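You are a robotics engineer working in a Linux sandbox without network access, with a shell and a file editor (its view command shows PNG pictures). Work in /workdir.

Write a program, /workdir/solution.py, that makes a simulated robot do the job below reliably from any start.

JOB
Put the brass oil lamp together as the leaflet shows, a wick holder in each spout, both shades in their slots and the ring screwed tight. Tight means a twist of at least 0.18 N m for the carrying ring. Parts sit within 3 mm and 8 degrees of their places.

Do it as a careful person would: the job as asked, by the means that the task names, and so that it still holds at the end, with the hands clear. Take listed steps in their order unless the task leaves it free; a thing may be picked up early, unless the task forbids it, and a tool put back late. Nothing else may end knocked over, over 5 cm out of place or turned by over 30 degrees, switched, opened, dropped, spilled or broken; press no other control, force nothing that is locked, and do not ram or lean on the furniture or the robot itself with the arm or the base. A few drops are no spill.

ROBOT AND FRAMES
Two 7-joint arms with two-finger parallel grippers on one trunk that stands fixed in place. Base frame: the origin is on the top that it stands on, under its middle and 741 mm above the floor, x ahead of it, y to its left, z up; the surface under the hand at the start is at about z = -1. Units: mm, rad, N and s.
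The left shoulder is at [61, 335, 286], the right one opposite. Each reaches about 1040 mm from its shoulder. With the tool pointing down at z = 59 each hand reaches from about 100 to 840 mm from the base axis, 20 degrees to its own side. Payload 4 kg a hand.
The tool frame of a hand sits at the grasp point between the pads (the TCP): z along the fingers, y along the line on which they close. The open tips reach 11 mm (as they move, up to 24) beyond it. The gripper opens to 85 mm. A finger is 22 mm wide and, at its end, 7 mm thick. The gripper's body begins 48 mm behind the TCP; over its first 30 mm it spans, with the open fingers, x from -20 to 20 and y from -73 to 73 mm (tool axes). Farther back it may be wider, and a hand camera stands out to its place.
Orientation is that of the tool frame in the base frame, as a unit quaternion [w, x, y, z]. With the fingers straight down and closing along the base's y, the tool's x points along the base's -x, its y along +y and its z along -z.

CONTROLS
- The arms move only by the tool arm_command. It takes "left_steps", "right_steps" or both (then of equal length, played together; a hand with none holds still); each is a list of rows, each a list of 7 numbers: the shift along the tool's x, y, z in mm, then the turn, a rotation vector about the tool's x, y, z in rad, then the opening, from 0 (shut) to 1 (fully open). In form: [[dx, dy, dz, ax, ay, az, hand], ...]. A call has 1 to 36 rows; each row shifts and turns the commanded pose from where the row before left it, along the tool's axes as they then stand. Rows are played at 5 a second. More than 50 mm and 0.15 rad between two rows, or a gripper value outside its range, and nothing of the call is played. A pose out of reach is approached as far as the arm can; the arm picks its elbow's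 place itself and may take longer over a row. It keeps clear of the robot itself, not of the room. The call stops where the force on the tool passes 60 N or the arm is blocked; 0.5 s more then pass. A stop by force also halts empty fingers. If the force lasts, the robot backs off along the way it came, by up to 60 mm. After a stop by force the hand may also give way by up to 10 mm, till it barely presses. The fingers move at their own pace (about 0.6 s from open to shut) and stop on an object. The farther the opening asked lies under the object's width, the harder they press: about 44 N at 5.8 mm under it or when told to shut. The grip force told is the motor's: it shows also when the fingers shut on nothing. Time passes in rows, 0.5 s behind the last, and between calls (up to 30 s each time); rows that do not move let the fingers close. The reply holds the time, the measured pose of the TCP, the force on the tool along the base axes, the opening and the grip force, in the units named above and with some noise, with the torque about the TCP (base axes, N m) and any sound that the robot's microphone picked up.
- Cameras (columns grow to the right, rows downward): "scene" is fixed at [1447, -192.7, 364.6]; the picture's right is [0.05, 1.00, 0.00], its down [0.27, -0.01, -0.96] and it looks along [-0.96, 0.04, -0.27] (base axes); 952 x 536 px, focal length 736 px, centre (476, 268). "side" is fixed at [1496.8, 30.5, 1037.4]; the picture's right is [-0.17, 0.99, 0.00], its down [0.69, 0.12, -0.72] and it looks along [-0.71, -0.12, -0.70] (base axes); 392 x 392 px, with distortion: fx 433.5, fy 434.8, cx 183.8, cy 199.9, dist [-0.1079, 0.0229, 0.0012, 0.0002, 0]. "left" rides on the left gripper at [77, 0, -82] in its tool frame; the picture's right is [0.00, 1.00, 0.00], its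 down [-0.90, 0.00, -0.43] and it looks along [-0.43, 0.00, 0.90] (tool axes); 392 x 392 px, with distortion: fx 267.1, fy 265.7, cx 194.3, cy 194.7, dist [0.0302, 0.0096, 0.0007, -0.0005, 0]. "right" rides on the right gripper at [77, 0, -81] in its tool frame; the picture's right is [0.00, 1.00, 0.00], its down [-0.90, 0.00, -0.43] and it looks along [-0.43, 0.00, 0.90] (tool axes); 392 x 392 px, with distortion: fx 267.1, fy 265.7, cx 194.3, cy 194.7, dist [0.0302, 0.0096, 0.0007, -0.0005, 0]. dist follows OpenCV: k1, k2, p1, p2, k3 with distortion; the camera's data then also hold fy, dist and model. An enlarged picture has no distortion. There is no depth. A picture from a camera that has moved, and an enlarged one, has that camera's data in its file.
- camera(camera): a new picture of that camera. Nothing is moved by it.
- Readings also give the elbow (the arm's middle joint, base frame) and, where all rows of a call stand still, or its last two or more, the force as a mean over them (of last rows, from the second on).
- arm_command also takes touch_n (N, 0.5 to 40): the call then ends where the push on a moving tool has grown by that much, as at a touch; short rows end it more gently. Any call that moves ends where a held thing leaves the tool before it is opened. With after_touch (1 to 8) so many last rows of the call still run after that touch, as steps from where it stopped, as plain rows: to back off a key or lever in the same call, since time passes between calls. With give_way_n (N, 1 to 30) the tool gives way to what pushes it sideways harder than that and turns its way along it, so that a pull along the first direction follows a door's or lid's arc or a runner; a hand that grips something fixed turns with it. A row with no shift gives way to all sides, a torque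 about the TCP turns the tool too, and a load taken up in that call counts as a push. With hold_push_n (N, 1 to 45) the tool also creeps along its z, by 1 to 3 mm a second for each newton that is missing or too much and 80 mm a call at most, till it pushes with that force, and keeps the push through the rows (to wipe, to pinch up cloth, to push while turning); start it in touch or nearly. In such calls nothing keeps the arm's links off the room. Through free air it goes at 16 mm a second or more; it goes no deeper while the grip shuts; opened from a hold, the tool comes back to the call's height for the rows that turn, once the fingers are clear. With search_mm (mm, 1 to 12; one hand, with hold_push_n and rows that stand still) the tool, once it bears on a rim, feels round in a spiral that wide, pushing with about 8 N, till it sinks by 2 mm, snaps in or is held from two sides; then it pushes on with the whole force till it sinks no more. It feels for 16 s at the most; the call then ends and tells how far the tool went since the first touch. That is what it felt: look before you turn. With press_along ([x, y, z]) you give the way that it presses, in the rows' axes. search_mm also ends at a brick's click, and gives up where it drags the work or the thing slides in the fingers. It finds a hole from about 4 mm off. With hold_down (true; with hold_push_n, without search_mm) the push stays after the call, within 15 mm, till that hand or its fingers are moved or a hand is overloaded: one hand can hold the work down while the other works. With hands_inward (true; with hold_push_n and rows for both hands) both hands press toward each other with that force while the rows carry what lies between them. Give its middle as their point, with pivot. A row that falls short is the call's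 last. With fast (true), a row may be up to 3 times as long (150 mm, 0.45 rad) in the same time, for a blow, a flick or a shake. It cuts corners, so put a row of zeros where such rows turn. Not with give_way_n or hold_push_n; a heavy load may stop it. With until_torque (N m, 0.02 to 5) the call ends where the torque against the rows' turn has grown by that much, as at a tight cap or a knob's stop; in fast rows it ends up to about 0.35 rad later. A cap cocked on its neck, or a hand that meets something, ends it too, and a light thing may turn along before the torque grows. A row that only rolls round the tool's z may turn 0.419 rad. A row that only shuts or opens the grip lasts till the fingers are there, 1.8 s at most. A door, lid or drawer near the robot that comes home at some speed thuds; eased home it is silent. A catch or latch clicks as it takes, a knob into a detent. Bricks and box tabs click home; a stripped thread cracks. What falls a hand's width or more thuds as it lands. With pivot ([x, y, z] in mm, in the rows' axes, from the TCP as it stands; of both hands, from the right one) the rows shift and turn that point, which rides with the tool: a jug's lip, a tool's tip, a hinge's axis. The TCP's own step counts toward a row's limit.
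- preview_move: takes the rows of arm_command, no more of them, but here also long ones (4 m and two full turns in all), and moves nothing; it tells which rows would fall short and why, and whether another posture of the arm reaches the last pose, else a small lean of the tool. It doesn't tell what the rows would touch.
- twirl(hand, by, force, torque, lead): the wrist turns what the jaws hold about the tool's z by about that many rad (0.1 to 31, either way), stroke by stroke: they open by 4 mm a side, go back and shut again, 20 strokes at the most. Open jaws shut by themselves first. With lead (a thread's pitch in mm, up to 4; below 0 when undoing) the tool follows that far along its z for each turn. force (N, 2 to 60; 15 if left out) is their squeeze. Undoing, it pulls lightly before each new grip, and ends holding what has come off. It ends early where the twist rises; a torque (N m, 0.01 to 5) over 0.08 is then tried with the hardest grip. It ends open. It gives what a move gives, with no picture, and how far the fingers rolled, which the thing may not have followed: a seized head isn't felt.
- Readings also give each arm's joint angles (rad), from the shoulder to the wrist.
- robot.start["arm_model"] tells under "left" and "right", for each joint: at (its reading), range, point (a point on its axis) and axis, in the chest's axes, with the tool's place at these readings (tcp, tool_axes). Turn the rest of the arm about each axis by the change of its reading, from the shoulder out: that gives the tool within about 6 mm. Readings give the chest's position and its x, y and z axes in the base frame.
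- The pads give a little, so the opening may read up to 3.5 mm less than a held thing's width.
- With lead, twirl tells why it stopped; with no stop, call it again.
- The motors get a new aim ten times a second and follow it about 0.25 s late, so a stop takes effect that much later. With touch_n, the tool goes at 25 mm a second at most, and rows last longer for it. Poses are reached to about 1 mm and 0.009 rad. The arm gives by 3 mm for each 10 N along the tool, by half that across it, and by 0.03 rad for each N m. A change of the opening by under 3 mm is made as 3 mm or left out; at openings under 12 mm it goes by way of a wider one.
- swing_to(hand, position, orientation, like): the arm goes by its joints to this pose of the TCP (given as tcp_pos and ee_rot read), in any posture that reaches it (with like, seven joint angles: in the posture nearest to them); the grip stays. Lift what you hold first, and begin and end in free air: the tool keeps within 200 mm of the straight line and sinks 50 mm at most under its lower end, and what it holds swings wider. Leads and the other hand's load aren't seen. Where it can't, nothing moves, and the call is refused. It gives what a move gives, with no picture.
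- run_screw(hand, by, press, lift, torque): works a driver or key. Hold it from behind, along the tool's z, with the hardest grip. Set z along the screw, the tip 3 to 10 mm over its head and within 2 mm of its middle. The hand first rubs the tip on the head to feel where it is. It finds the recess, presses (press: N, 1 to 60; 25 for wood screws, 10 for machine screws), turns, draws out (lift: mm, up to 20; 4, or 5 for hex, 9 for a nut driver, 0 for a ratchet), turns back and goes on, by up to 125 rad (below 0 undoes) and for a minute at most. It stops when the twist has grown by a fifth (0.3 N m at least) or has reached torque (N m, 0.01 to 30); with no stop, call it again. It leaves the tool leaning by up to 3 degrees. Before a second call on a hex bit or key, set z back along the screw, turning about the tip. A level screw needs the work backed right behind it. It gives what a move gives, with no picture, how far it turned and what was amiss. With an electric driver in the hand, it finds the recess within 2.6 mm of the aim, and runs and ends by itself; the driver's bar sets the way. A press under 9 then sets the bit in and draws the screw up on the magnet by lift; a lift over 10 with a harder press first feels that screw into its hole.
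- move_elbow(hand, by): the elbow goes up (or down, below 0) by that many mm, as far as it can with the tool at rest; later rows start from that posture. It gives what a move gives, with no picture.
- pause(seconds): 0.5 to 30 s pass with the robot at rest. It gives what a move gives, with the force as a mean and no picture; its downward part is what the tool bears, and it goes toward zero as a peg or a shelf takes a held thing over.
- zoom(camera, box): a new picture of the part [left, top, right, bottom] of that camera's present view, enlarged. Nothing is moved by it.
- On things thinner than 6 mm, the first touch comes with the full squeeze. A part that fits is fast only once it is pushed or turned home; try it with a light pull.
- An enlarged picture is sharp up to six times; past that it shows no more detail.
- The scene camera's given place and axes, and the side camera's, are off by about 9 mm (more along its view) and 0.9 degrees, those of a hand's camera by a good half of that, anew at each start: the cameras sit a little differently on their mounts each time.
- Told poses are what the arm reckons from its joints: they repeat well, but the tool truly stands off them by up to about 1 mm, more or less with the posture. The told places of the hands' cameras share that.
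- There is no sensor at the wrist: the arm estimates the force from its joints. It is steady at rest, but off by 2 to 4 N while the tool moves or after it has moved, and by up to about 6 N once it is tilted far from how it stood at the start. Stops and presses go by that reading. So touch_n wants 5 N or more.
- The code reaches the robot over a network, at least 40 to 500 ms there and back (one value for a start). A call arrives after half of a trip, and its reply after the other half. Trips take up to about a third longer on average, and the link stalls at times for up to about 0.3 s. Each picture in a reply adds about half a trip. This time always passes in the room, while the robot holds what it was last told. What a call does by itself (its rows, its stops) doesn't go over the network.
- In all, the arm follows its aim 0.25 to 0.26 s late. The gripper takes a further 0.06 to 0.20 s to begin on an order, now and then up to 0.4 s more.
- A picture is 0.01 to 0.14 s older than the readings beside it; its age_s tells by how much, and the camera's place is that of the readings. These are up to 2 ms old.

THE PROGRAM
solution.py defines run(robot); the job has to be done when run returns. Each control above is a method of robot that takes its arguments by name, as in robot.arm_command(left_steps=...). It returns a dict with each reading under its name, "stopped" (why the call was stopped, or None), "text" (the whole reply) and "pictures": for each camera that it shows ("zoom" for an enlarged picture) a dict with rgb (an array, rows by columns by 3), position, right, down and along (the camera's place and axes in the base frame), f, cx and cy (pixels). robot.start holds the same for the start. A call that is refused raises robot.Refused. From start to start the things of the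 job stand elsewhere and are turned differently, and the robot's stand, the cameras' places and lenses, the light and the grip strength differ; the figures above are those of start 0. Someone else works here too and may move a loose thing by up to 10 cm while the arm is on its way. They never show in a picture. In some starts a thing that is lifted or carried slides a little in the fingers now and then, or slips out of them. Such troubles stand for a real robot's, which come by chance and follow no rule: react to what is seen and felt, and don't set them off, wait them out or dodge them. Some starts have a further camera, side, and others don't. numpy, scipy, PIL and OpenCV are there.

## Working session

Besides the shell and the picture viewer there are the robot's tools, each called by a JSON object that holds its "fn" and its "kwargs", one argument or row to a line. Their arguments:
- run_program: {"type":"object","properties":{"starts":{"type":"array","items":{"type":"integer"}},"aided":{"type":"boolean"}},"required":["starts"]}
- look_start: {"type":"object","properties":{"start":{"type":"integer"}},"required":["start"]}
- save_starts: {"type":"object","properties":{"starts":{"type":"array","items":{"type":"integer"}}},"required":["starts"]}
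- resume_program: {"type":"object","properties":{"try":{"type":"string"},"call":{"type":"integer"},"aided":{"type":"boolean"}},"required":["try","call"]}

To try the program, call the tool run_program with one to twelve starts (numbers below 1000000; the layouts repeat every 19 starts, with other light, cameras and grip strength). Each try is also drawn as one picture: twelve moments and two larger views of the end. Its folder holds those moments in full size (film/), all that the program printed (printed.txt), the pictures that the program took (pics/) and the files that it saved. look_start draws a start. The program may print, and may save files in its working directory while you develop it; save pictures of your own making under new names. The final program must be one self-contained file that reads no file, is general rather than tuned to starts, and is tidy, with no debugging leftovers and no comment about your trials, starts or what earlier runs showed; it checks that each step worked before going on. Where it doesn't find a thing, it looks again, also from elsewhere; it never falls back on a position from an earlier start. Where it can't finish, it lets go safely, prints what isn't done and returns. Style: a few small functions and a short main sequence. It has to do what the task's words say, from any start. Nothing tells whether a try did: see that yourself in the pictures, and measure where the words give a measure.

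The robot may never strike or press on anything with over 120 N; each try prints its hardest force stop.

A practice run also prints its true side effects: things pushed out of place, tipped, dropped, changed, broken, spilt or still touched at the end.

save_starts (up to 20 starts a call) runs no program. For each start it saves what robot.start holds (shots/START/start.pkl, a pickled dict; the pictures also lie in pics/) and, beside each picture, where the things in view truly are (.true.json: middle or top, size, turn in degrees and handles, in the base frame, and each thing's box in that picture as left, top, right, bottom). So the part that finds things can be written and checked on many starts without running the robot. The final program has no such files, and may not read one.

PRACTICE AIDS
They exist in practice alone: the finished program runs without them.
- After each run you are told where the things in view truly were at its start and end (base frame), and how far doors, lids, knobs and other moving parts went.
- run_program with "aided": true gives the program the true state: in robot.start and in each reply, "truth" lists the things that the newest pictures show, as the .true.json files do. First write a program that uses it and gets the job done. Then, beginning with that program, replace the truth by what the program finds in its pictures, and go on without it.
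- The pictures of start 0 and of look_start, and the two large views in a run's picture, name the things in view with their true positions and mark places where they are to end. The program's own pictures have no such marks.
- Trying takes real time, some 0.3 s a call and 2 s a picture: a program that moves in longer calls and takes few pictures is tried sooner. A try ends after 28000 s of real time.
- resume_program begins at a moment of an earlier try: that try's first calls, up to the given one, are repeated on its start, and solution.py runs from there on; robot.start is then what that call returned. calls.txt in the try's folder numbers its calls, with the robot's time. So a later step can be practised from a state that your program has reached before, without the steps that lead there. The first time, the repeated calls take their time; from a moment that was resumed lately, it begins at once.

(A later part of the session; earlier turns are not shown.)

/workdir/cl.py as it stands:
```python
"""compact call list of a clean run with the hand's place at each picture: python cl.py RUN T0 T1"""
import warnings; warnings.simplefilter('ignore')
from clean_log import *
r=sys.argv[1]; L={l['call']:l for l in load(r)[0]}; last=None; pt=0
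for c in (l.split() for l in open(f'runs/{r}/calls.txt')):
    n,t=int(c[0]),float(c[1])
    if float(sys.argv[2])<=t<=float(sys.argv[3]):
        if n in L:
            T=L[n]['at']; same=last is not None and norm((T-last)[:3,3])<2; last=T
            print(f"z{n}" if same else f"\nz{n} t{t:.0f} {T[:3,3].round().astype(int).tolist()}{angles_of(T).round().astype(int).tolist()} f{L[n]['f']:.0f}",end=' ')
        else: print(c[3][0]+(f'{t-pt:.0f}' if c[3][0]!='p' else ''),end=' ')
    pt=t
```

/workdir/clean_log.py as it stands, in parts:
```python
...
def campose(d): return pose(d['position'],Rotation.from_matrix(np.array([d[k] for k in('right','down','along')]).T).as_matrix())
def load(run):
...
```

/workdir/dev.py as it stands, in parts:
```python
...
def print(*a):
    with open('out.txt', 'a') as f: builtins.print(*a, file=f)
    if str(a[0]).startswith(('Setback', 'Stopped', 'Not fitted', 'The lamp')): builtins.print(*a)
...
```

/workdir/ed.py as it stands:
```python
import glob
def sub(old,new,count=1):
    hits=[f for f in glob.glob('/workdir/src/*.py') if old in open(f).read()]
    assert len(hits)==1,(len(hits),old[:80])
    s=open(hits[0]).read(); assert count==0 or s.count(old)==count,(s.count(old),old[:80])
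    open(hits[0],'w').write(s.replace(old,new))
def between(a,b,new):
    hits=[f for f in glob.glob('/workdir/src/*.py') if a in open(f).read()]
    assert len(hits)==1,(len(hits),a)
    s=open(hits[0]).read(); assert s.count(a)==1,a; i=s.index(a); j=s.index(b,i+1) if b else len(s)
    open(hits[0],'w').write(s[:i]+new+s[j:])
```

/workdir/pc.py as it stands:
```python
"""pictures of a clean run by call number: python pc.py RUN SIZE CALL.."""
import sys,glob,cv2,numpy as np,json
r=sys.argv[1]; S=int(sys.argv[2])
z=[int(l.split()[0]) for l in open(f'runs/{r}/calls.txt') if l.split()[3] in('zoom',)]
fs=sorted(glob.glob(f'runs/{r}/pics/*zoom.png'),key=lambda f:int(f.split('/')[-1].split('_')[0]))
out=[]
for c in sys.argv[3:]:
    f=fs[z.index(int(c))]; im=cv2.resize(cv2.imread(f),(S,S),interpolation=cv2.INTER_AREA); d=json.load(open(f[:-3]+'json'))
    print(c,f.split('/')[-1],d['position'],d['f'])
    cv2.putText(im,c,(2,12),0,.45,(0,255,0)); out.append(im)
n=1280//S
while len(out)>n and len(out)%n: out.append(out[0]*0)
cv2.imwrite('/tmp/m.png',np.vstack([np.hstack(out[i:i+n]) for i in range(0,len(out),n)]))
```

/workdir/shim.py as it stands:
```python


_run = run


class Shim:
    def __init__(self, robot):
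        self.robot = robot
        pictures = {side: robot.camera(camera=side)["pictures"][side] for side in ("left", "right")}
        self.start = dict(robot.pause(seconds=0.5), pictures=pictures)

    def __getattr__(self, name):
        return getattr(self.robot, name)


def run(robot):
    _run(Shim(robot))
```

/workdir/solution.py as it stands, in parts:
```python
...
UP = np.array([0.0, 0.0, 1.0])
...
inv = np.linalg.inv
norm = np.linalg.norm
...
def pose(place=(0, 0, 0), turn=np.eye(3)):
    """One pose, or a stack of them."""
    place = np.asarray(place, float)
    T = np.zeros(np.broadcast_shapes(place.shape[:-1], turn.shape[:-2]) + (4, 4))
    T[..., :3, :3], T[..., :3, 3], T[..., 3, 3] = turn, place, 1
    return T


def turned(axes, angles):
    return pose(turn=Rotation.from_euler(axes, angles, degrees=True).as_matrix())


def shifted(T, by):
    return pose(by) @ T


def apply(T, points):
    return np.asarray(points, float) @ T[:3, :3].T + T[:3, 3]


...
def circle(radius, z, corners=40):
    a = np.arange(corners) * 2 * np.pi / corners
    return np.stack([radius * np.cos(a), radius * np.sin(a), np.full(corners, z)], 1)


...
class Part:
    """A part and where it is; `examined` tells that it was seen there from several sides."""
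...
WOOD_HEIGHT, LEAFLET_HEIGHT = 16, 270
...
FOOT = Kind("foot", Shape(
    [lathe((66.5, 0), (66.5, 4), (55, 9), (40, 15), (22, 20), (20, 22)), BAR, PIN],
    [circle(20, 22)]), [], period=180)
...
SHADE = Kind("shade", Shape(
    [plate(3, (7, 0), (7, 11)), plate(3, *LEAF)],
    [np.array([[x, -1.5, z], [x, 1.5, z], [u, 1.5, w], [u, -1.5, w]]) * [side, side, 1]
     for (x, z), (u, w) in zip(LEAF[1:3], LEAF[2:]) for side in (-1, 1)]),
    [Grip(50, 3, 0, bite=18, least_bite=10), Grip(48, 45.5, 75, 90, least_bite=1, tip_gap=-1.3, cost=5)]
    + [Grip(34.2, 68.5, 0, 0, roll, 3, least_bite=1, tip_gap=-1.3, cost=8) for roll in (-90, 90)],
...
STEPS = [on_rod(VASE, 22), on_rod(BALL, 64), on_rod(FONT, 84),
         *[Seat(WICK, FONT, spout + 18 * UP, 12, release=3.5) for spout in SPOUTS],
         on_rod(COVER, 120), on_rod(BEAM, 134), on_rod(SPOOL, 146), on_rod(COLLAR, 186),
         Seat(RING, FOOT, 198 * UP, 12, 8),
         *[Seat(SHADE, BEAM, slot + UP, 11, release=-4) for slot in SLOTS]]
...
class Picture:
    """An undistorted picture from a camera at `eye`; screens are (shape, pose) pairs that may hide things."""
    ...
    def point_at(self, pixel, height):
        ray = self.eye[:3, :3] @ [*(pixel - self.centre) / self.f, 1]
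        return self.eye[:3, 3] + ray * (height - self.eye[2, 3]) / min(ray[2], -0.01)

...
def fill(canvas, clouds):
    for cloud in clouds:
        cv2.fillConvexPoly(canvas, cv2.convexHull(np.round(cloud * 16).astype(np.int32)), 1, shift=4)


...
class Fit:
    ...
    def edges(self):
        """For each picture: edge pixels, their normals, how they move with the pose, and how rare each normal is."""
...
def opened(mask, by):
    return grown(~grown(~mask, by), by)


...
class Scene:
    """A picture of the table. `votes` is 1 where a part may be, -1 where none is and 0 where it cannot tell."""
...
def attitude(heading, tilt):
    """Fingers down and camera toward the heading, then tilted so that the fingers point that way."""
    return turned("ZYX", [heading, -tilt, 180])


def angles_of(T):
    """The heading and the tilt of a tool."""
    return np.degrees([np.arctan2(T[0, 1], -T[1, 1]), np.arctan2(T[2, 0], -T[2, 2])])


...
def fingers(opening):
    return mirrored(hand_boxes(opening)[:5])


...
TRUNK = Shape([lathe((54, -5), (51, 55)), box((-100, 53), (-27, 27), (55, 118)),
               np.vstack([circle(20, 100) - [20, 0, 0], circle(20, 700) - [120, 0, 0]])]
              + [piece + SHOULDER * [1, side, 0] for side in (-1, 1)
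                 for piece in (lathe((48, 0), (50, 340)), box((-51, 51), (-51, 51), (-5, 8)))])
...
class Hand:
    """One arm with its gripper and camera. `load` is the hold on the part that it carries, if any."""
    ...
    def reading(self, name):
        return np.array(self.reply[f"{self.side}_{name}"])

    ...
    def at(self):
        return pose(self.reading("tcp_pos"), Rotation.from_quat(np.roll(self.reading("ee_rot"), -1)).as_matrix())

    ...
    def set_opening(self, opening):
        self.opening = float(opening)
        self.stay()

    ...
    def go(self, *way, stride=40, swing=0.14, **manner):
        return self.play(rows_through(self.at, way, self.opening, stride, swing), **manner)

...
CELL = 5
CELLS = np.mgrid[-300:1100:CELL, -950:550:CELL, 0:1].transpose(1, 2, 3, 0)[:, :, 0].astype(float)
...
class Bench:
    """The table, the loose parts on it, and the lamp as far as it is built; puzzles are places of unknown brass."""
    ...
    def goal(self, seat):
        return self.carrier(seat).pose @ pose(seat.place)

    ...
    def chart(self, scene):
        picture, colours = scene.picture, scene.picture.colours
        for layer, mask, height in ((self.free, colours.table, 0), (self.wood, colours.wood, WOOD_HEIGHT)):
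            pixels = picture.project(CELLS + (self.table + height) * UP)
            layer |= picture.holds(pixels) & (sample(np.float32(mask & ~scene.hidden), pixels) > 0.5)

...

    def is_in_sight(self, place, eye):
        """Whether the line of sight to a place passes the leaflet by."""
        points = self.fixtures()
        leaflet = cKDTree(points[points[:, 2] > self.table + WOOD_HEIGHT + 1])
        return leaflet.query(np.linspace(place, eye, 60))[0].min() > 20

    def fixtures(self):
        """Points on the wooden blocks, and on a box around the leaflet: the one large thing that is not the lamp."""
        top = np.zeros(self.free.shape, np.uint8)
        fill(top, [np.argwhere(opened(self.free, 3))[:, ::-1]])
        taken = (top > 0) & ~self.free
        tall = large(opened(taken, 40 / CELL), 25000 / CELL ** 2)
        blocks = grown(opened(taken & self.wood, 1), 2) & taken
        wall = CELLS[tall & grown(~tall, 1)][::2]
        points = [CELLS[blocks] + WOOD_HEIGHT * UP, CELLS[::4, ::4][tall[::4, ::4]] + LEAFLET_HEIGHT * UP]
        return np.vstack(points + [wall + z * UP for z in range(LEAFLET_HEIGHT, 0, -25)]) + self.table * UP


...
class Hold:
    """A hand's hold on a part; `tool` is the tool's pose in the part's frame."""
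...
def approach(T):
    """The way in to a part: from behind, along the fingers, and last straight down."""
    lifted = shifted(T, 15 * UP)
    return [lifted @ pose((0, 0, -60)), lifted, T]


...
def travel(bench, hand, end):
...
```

```bash
cd /workdir; sed -n 972,987p runs/052_start150/calls.txt | cut -d' ' -f1,2,4 | tr '\n' ';'; cat > probe150.py <<'EOF'


def run(robot):
    for l in robot.start["text"].split("\n"):
        if not l.startswith(("chest", "left")):
            print(l[:250])
    robot = Shim(robot)
    hand, bench = Hand(robot, "right"), Bench()
    hand.opening = 16
    bench.table = -7.0
    bench.free[60:200, 100:250] = True
    bench.foot = Part(FOOT, shifted(turned("z", 158), (212, -140, -7)))
    for seat in STEPS[:-2]:
        bench.fitted[seat] = Part(seat.kind, bench.goal(seat))
    seat, other = sorted(STEPS[-2:], key=lambda s: -bench.goal(s)[0, 3])
    bench.fitted[other] = Part(SHADE, bench.goal(other))

    def tell(tag):
        r = robot.camera(camera="right")
        ts = [t for t in r.get("truth", []) if t["name"] == "lamp shade" and norm(np.array(t["centre"]) - hand.at[:3, 3]) < 90]
        print(tag, hand.at[:3, 3].round(), angles_of(hand.at).round(), hand.reading("grip_width"), hand.reading("grip_force"),
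              hand.reading("ft_force"), [(apply(inv(hand.at), np.array(t["centre"])).round(1).tolist(), t.get("yaw"), t.get("tilt")) for t in ts])

    tell("at grasp")
    hand.set_opening(0)
    tell("shut")
    end = shifted(attitude(-22, -45), (280, -170, 182))
    hand.load = Hold(SHADE, inv(bench.goal(seat)) @ end, 3)
    hand.go(shifted(hand.at, 15 * UP), approach(hand.at)[0], stride=12)
    tell("lifted")
    move = Hand.move

    def loud(self, *a, **k):
        move(self, *a, **k)
        tell("leg")

    Hand.move = loud
    travel(bench, hand, shifted(attitude(-21, -45), (282, -170, 220)))
EOF
cat src/*.py shim.py probe150.py > solution.py; python -c "import solution"
```

```text
972 1210.2 zoom;973 1210.8 preview_move;974 1212.0 arm_command;975 1212.2 preview_move;976 1214.6 arm_command;977 1215.9 arm_command;978 1218.0 arm_command;979 1218.5 preview_move;980 1218.6 preview_move;981 1220.7 arm_command;982 1220.8 preview_move;983 1222.6 arm_command;984 1222.8 preview_move;985 1224.6 arm_command;986 1224.7 preview_move;987 1226.4 arm_command;
```

{"fn": "resume_program", "kwargs": {
  "try": "052_start150",
  "call": 976,
  "aided": true
}}

```text
start 150: the program ran to its end; ended at 1222 s after 21 calls; force stops 0; side effects: none; picture: runs/054_start150/film.png
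truly, at the start (base frame, mm): lamp foot middle [270.0, -77.0, 98.0], turned 159.0 degrees; vase turning middle [361.0, -193.0, 14.0], turned -48.0 degrees; ball turning middle [423.0, -156.0, 3.0], turned 62.0 degrees; oil font middle [643.0, -335.0, 11.0], turned 124.0 degrees; wick holder middle [39.0, 229.0, 12.0], turned 168.0 degrees; wick holder middle [413.0, -51.0, 12.0], turned -90.0 degrees; wick holder middle [153.0, 221.0, 12.0], turned 96.0 degrees; wick holder middle [336.0, 182.0, 12.0], turned 4.0 degrees; font cover middle [491.0, -242.0, 0.0], turned 45.0 degrees; shade arm middle [642.0, -120.0, -1.0], turned -6.0 degrees; lamp shade middle [191.0, 111.0, 33.0], turned 136.0 degrees; lamp shade middle [139.0, 161.0, 33.0], turned 136.0 degrees; spool turning middle [485.0, -37.0, 13.0], turned -138.0 degrees; wooden collar middle [152.0, 318.0, -1.0], turned -70.0 degrees; carrying ring middle [291.0, 213.0, 1.0], turned 146.0 degrees; oil lamp leaflet middle [424.0, -469.0, 126.0], turned 146.0 degrees
truly, at the end (base frame, mm): lamp foot middle [213.0, -140.0, 98.0], turned 140.0 degrees; vase turning middle [213.0, -140.0, 36.0], turned 165.0 degrees; ball turning middle [212.0, -140.0, 67.0], turned 3.0 degrees; oil font middle [213.0, -140.0, 95.0], turned -41.0 degrees; wick holder middle [209.0, -78.0, 114.0], turned 69.0 degrees; wick holder middle [151.0, -144.0, 114.0], turned -178.0 degrees; wick holder middle [218.0, -202.0, 114.0], turned 150.0 degrees; wick holder middle [274.0, -136.0, 114.0], turned 5.0 degrees; font cover middle [492.0, -210.0, 0.0], turned 46.0 degrees; shade arm middle [642.0, -120.0, -1.0], turned -6.0 degrees; lamp shade middle [191.0, 111.0, 33.0], turned 136.0 degrees; lamp shade middle [139.0, 161.0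, 33.0], turned 136.0 degrees; spool turning middle [486.0, -37.0, 13.0], turned -139.0 degrees; wooden collar middle [213.0, -139.0, 119.0], turned -44.0 degrees; carrying ring middle [213.0, -140.0, 218.0], turned 140.0 degrees; wick board middle [133.0, 44.0, 1.0], turned 140.0 degrees
t: 1206.5
right_tcp_pos: [174.6, -94.9, 168.8]
right_ee_rot: [0.058, 0.942, -0.106, 0.315]
right_ft_force: [1.8, 2.3, 0.8]
right_moment: [-0.15, 0.36, -0.3]
right_grip_width: 15.6
right_grip_force: 0.1
right_joint angles: [-0.97, -0.37, -2.562, 2.262, 0.552, 0.873, -2.25]
right_elbow: [-42.0, -211.1, 677.0]
right joints allow a turn about the tool's z of: [2.618, -5.411]
at grasp [174. -95. 169.] [-14.  37.] 15.6 0.0 [1.8 2.3 0.8] []
shut [174. -95. 168.] [-14.  37.] 0.0 17.2 [1.7 2.  0.8] []
lifted [139. -84. 232.] [-14.  37.] 0.0 17.2 [1.1 2.7 0.8] []
leg [ 182. -110.  232.] [-14.  12.] 0.0 17.2 [0.7 3.  1.5] []
leg [ 224. -136.  320.] [-16. -12.] 0.0 16.9 [3.5 0.1 1.4] []
leg [ 268. -161.  320.] [-18. -37.] 0.0 17.3 [3.3 1.5 2. ] []
leg [ 282. -170.  220.] [-21. -45.] 0.0 17.0 [ 4.8 -0.4  2.1] []
```

```bash
cd /workdir; cp versions/v29.py solution.py; python cl.py 052_start150 228 5000 > /tmp/c150.txt; python - <<'EOF'
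import re,collections
L=[l.strip() for l in open('/tmp/c150.txt') if l.startswith('z')]
pat=collections.defaultdict(list)
for i,l in enumerate(L):
    t=int(l.split()[1][1:])
    if t<1240: continue
    tail=l.split(' f',1)[1].split()[1:]
    s=''.join(w[0] for w in tail if w[0]!='z')
    pat[s].append(i)
for s,v in sorted(pat.items(),key=lambda x:-len(x[1])):
    print(len(v),s)
    if len(v)<=2:
        for i in v: print('     ',re.sub(r'( z\d+)+',' z',L[i])[:150],'->',L[i+1].split(' f')[0] if i+1<len(L) else '')
EOF
```

```text
150 ppapaa
76 pa
37 spa
20 ppapaappapaappapaa
20 ppapaappapaa
18 ppapapaa
15 ppaa
7 ppapapapaa
4 pppapapapaa
3 ppapapapapaa
2 ppapapapapapaa
      z2901 t3246 [-243, -819, 362][-122, 15] f1137 p p a2 p a2 p a3 p a2 p a2 p a1 a1 -> z2916 t3268 [611, -446, 362][-12, 15]
      z3090 t3447 [-234, -737, 362][-125, 15] f1138 p p a2 p a1 p a1 p a2 p a2 p a1 a2 -> z3105 t3469 [502, -371, 361][-5, 15]
2 ppapapappaa
      z2951 t3303 [227, -402, 362][-23, 14] f1047 p p a3 p a2 p a2 p p a3 a1 -> z2963 t3322 [233, -781, 361][-69, 15]
      z3613 t4007 [226, -392, 361][-20, 15] f1046 p p a2 p a2 p a2 p p a3 a1 -> z3625 t4028 [214, -751, 368][-68, 12]
1 appaa
      z1049 t1284 [181, -268, 361][28, 15] f962 a2 z p p a3 a1 -> z1061 t1294 [311, -268, 361][14, 15]
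1 ppppapapapapapaa
      z1311 t1536 [-227, -811, 362][-121, 15] f1133 p p p p a2 p a2 p a1 p a1 p a2 p a1 a1 -> z1328 t1556 [281, -242, 362][22, 15]
1 pppapapaa
      z1335 t1561 [125, -114, 361][74, 15] f1137 p p p a2 p a2 p a1 a1 -> z1345 t1568 [37, -296, 362][126, 15]
1 sppapapapaa
      z1630 t1863 [183, -269, 361][27, 15] f965 s5 p p a2 p a2 p a2 p a2 a2 -> z1642 t1879 [-293, 753, 360][130, 15]
1 ppppppppapapapampapaa
      z1656 t1889 [-344, 650, 360][142, 15] f1041 p p p p p p p p a2 p a2 p a4 p a2 m1 p a2 p a1 a1 -> z1678 t1916 [234, -137, 361][-69, 15]
1 ppppppspa
      z1685 t1921 [37, -183, 360][-92, 15] f1066 p p p p p p s18 p a4 -> z1695 t1945 [421, 5, 379][-3, 19]
1 s
      z4053 t4489 [182, -269, 361][27, 15] f960 s4 -> 
```

```bash
cd /workdir; python - <<'EOF'
import re,collections
L=[l.strip() for l in open('/tmp/c150.txt') if l.startswith('z')]
sh=lambda l: re.sub(r'( z\d+)+',' z',l).replace(' p','').replace(', ',',')[:110]
for i,l in enumerate(L):
    t=int(l.split()[1][1:])
    if 1455<t<1575 or 1860<t<1950: print(sh(l))
print()
for i,l in enumerate(L):
    t=int(l.split()[1][1:]); x,y,z,h,tl=map(int,re.findall(r'-?\d+',l.split(' ',2)[2])[:5])
    if t>1240 and min(abs(z-361),abs(z-380))>4: print(sh(L[i-1]),'->',sh(l))
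EOF
```

```text
z1216 t1458 [356,-615,381][-48,12] f271 a4
z1219 t1462 [626,-240,382][-26,23] f271 z a2
z1226 t1466 [438,-242,380][2,28] f271 z a2
z1234 t1471 [223,-232,381][17,-5] f271 z a4 a1
z1246 t1482 [341,-142,361][34,14] f1079 a3 a1 a1
z1253 t1488 [183,-15,361][69,15] f1115 a3 a1 a1 a2 a2 a1 a2 a1 a1
z1272 t1504 [293,-40,361][52,15] f1109 a2 a1 a1 a2 a1 a1
z1285 t1515 [181,-269,361][28,15] f956 a2 a2 a2 a1 a1
z1297 t1525 [19,-755,361][-95,15] f1080 a2 a1 a1
z1304 t1530 [-139,-628,361][-124,15] f1049 a3 a1 a1
z1311 t1536 [-227,-811,362][-121,15] f1133 a2 a2 a1 a1 a2 a1 a1
z1328 t1556 [281,-242,362][22,15] f1142 a2 a1 a1
z1335 t1561 [125,-114,361][74,15] f1137 a2 a2 a1 a1
z1345 t1568 [37,-296,362][126,15] f1092 s14 a3
z1630 t1863 [183,-269,361][27,15] f965 s5 a2 a2 a2 a2 a2
z1642 t1879 [-293,753,360][130,15] f1058 a2 a2 a1
z1649 t1884 [-541,695,361][148,15] f1116 a3 a1 a1
z1656 t1889 [-344,650,360][142,15] f1041 a2 a2 a4 a2 m1 a2 a1 a1
z1678 t1916 [234,-137,361][-69,15] f1063 a3 a1 a1
z1685 t1921 [37,-183,360][-92,15] f1066 s18 a4
z1695 t1945 [421,5,379][-3,19] f271 z a2
z1699 t1948 [189,278,379][55,-10] f271 z s5 a1

z2747 t3072 [259,-397,361][-18,15] f1048 a2 a2 a2 a1 -> z2756 t3090 [374,-915,371][-62,19] f1118 a3 a1
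z2756 t3090 [374,-915,371][-62,19] f1118 a3 a1 -> z2761 t3094 [234,-780,369][-68,11] f1025 a3 a1 a1
z3613 t4007 [226,-392,361][-20,15] f1046 a2 a2 a2 a3 a1 -> z3625 t4028 [214,-751,368][-68,12] f1004 a2 a1 a1
```

```bash
cd /workdir; python pc.py 052_start150 213 1297 1642 2756 2761 2963 3625 >/dev/null; sed -n 2747,2768p runs/052_start150/calls.txt | cut -d' ' -f1,2,4 | sed 's/_.*//' | tr '\n' ';'; python - <<'EOF'
import re,collections
L=[l.strip() for l in open('/tmp/c150.txt') if l.startswith('z')]
sh=lambda l: re.sub(r'( z\d+)+',' z',l).replace(', ',',')[:130]
for i,l in enumerate(L):
    t=int(l.split()[1][1:])
    if 3085<t<3125 or 3320<t<3350 or 4025<t<4055: print(sh(l))
EOF
grep -n "def strangers" -A22 src/2_vision.py; grep -n "class Scene" -A22 src/2_vision.py
```

```text
2747 3071.5 zoom;2748 3081.7 preview;2749 3081.8 preview;2750 3084.3 arm;2751 3084.4 preview;2752 3086.8 arm;2753 3087.0 preview;2754 3088.8 arm;2755 3089.7 arm;2756 3089.8 zoom;2757 3090.1 preview;2758 3090.2 preview;2759 3093.3 arm;2760 3094.1 arm;2761 3094.3 zoom;2762 3094.5 preview;2763 3094.7 preview;2764 3097.5 arm;2765 3097.7 preview;2766 3098.7 arm;2767 3099.6 arm;2768 3099.7 zoom;z2756 t3090 [374,-915,371][-62,19] f1118 p p a3 a1
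z2761 t3094 [234,-780,369][-68,11] f1025 p p a3 p a1 a1
z2768 t3100 [139,-963,361][-83,15] f1100 s16 p a4
z2772 t3119 [444,125,379][-16,21] f271 z p a3
z2776 t3123 [195,180,379][22,0] f271 z s4 p a2
z2963 t3322 [233,-781,361][-69,15] f1036 p p a3 p a1 a1
z2970 t3328 [144,-964,362][-82,15] f1103 p p a2 p a2 a1
z2977 t3333 [342,-807,361][-60,15] f1066 s15 p a4
z3625 t4028 [214,-751,368][-68,12] f1004 p p a2 p a1 a1
z3632 t4033 [136,-975,362][-83,15] f1105 p p a2 p a1 a1
z3639 t4038 [334,-818,362][-60,15] f1066 p p a3 a1
z3644 t4052 [304,-923,361][-67,15] f1106 p p a3 p a1 a1
327:    def strangers(self, known):
328-        """The patches that the known parts do not account for."""
329-        covered = self.covered_by(known)
330-        return [patch for patch in self.suspects() if opened(patch & ~covered, 1).sum() > 70 * self.scale ** 2]
331-
332-    def parts_in(self, patch, kinds):
333-        """The parts that make up a patch, taken off one at a time."""
334-        part = self.identify(patch, kinds)
335-        if part:
336-            yield part
337-            covered = self.covered_by([part]) & patch
338-            self.votes[covered] = 0
339-            for rest in patches(opened(patch & ~covered, 1), 70 * self.scale ** 2) if covered.any() else []:
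340-                yield from self.parts_in(rest, kinds)
341-
342-
343-def locate(kind, scenes, place, hunches):
344-    """Finds a part that may lie any way near a place, in scenes from several sides; gives the match and the part."""
345-    points = place * [1, 1, 0] + np.mgrid[-40:40:1.5, -40:40:1.5, 1:55:3].reshape(3, -1).T + scenes[0].table * UP
346-    views, tried = [], []
347-    for scene in scenes:
348-        pixels = np.clip(scene.picture.project(points) + 0.5, 0, scene.picture.size - 1) * COARSE // scene.scale
349-        low, high = pixels.min(0).astype(int), pixels.max(0).astype(int)
224:class Scene:
225-    """A picture of the table. `votes` is 1 where a part may be, -1 where none is and 0 where it cannot tell."""
226-
227-    def __init__(self, picture, table):
228-        self.picture, self.table = picture, table
229-        self.scale = picture.scale_at(picture.point_at(picture.size / 2, table))
230-        self.hidden = grown(np.pad(picture.mask(picture.screens)[1:-1, 1:-1], 1, constant_values=True), 2)
231-        bulk = large(opened(picture.colours.pale, 1), 800 * self.scale ** 2)
232-        ground = large(picture.colours.table | grown(bulk, 1), 130 * self.scale ** 2)
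233-        self.votes = np.where(self.hidden, 0, np.where(opened(~ground, 1), 1, -1)).astype(np.float32)
234-
235-    def covered_by(self, parts):
236-        return grown(self.picture.mask([part.solid for part in parts]), 1.5 + 3 * self.scale)
237-
238-    def lacks(self, part):
239-        """Whether the bare table shows at the part's place."""
240-        mask = opened(self.picture.mask([part.solid]), 2)
241-        bare = self.picture.colours.table & ~self.hidden
242-        return (self.covered_by([part]) & ~bare).sum() < 0.3 * mask.sum()
243-
244-    def suspects(self):
245-        """The patches that have a part's size and lie on the table or on wood."""
246-        colours = self.picture.colours
```

View /tmp/m.png

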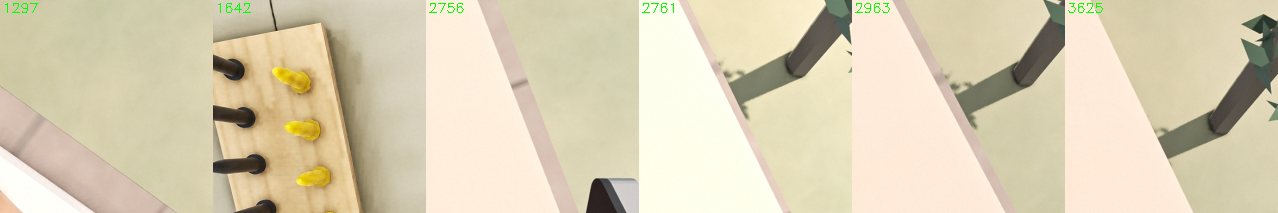

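```bash
cd /workdir; python pc.py 052_start150 256 904 911 918 939 988 >/dev/null; sed -n 244,262p src/2_vision.py; sed -n 343,362p src/2_vision.py
```

```text
    def suspects(self):
        """The patches that have a part's size and lie on the table or on wood."""
        colours = self.picture.colours
        for patch in patches(self.votes > 0, 70 * self.scale ** 2):
            area, around = patch.sum() / self.scale ** 2, grown(patch, 2 + 3 * self.scale) & (self.votes < 0)
            stout = area < 3000 and opened(patch, 5 * self.scale).any()
            if area < 60000 and (stout or colours.brass[patch].sum() > 25 * self.scale ** 2):
                if (colours.table | colours.wood)[around].sum() > 0.5 * around.sum():
                    yield patch

    def is_cut(self, part):
        return (self.covered_by([part]) & self.hidden).any()

    def place_of(self, patch, height):
        return self.picture.point_at(np.argwhere(patch).mean(0)[::-1], height)

    def coarse_votes(self):
        shrink = COARSE / self.scale
        return np.pad(cv2.resize(self.votes, None, fx=shrink, fy=shrink, interpolation=cv2.INTER_AREA), (100, 102))
def locate(kind, scenes, place, hunches):
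    """Finds a part that may lie any way near a place, in scenes from several sides; gives the match and the part."""
    points = place * [1, 1, 0] + np.mgrid[-40:40:1.5, -40:40:1.5, 1:55:3].reshape(3, -1).T + scenes[0].table * UP
    views, tried = [], []
    for scene in scenes:
        pixels = np.clip(scene.picture.project(points) + 0.5, 0, scene.picture.size - 1) * COARSE // scene.scale
        low, high = pixels.min(0).astype(int), pixels.max(0).astype(int)
        views.append((scene, (scene.coarse_votes(), low, high), tuple((pixels - low).astype(int).T[::-1])))
    for turn in Rotation.random(15 * kind.period + 300, RANDOM).as_matrix():
        part = Part(kind, pose(turn=turn)).moved_to(place)
        scores = sum(scene.likeness(part, *window)[index] for scene, window, index in views)
        tried.append((scores.max(), part.moved_to(points[scores.argmax()])))
    pictures = [scene.picture for scene in scenes]
    guesses = hunches * 3 + [part.pose for _, part in sorted(tried, key=first)[-20:]]
    for _ in range(2):
        fits = [Fit(kind.shape, guess, pictures, (1.5, 1.5, 3, 7, 7, 5)) for guess in guesses]
        match, fit = max(((np.mean([scene.rate(kind, fit) for scene in scenes]), fit) for fit in fits), key=first)
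        guesses = [pictures[0].right_way_round(fit.pose) if kind is WICK else fit.pose] * 4
    part = Part(kind, fit.pose)
    return match * any(picture.has_colour_of(part) for picture in pictures), part
```

View /tmp/m.png

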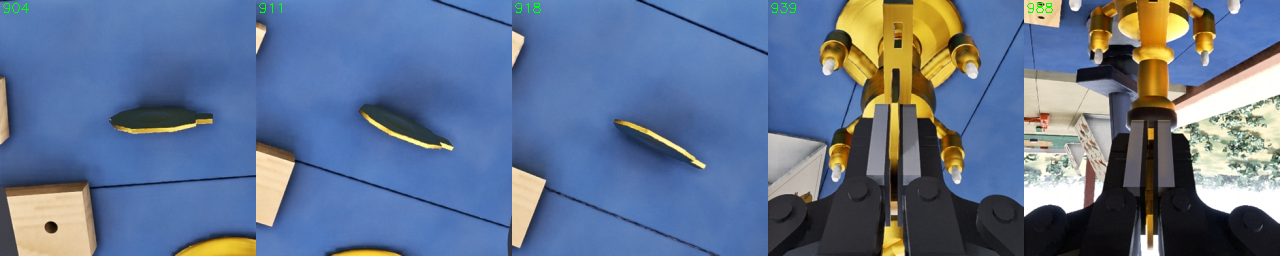

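```bash
cd /workdir; cat src/*.py | cmp - versions/v29.py; python - <<'EOF'
from ed import sub
sub('''    def is_in_sight(self, place, eye):
        """Whether the line of sight to a place passes the leaflet by."""
        points = self.fixtures()
        leaflet = cKDTree(points[points[:, 2] > self.table + WOOD_HEIGHT + 1])
        return leaflet.query(np.linspace(place, eye, 60))[0].min() > 20
''','''    def is_in_sight(self, place, eye):
        """Whether a place is on the table, and the line of sight to it passes the leaflet by."""
        points, on_table = self.fixtures(), (norm((CELLS[self.top()] - place)[:, :2], axis=1) < 20).any()
        leaflet = cKDTree(points[points[:, 2] > self.table + WOOD_HEIGHT + 1])
        return on_table and leaflet.query(np.linspace(place, eye, 60))[0].min() > 20

    def top(self):
        """The cells within the table's edges."""
        top = np.zeros(self.free.shape, np.uint8)
        fill(top, [np.argwhere(opened(self.free, 3))[:, ::-1]])
        return top > 0
''')
sub('''        top = np.zeros(self.free.shape, np.uint8)
        fill(top, [np.argwhere(opened(self.free, 3))[:, ::-1]])
        taken = (top > 0) & ~self.free
''','''        taken = self.top() & ~self.free
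''')
EOF
cat src/*.py > versions/v30.py; awk 'length>120' versions/v30.py | wc -l
cat > r150.py <<'EOF'
import sys, pickle, cv2, warnings
warnings.simplefilter('ignore')
import clean_log
from v30 import *
ims=[]
for run in ('052_start150','050_start140','050_start134'):
    L, mounts = clean_log.load(run)
    b = Bench(); b.table = -5.0
    for l in L:
        if l['f'] < 280:
            p = Picture(dict(l, rgb=cv2.imread(l['file'])[..., ::-1]), l['at'] @ mounts['left' if l['at'][1, 3] > 0 else 'right'], [(fingers(85), l['at']), (TRUNK, pose())])
            b.chart(Scene(p, b.table))
    im = np.zeros(b.free.shape + (3,), np.uint8); im[b.top()] = (80, 80, 80); im[b.free] = (160, 90, 40)
    for l in L:
        if l['f'] > 900 and abs(l['at'][2, 3] - 362) < 12:
            p = Picture(dict(l, rgb=cv2.imread(l['file'])[..., ::-1]), clean_log.campose(l)); q = p.point_at(p.size / 2, 10)
            on = (norm((CELLS[b.top()] - q)[:, :2], axis=1) < 20).any()
            i, j = ((q[:2] - [-300, -950]) / CELL).round().astype(int)
            cv2.circle(im, (int(np.clip(j, 2, 297)), int(np.clip(i, 2, 277))), 2, (0, 255, 0) if on else (0, 0, 255), -1)
    ims.append(cv2.resize(im, None, fx=1.4, fy=1.4, interpolation=cv2.INTER_NEAREST))
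cv2.imwrite('/tmp/map.png', np.hstack(ims))
EOF
python r150.py & cp versions/v30.py solution.py; timeout 500 python mock.py 1005 2>&1 | tail -2 | cut -c1-200; wait; cmp solution.py versions/v30.py && echo clean
```

```text
0
The lamp is put together.
clean
```

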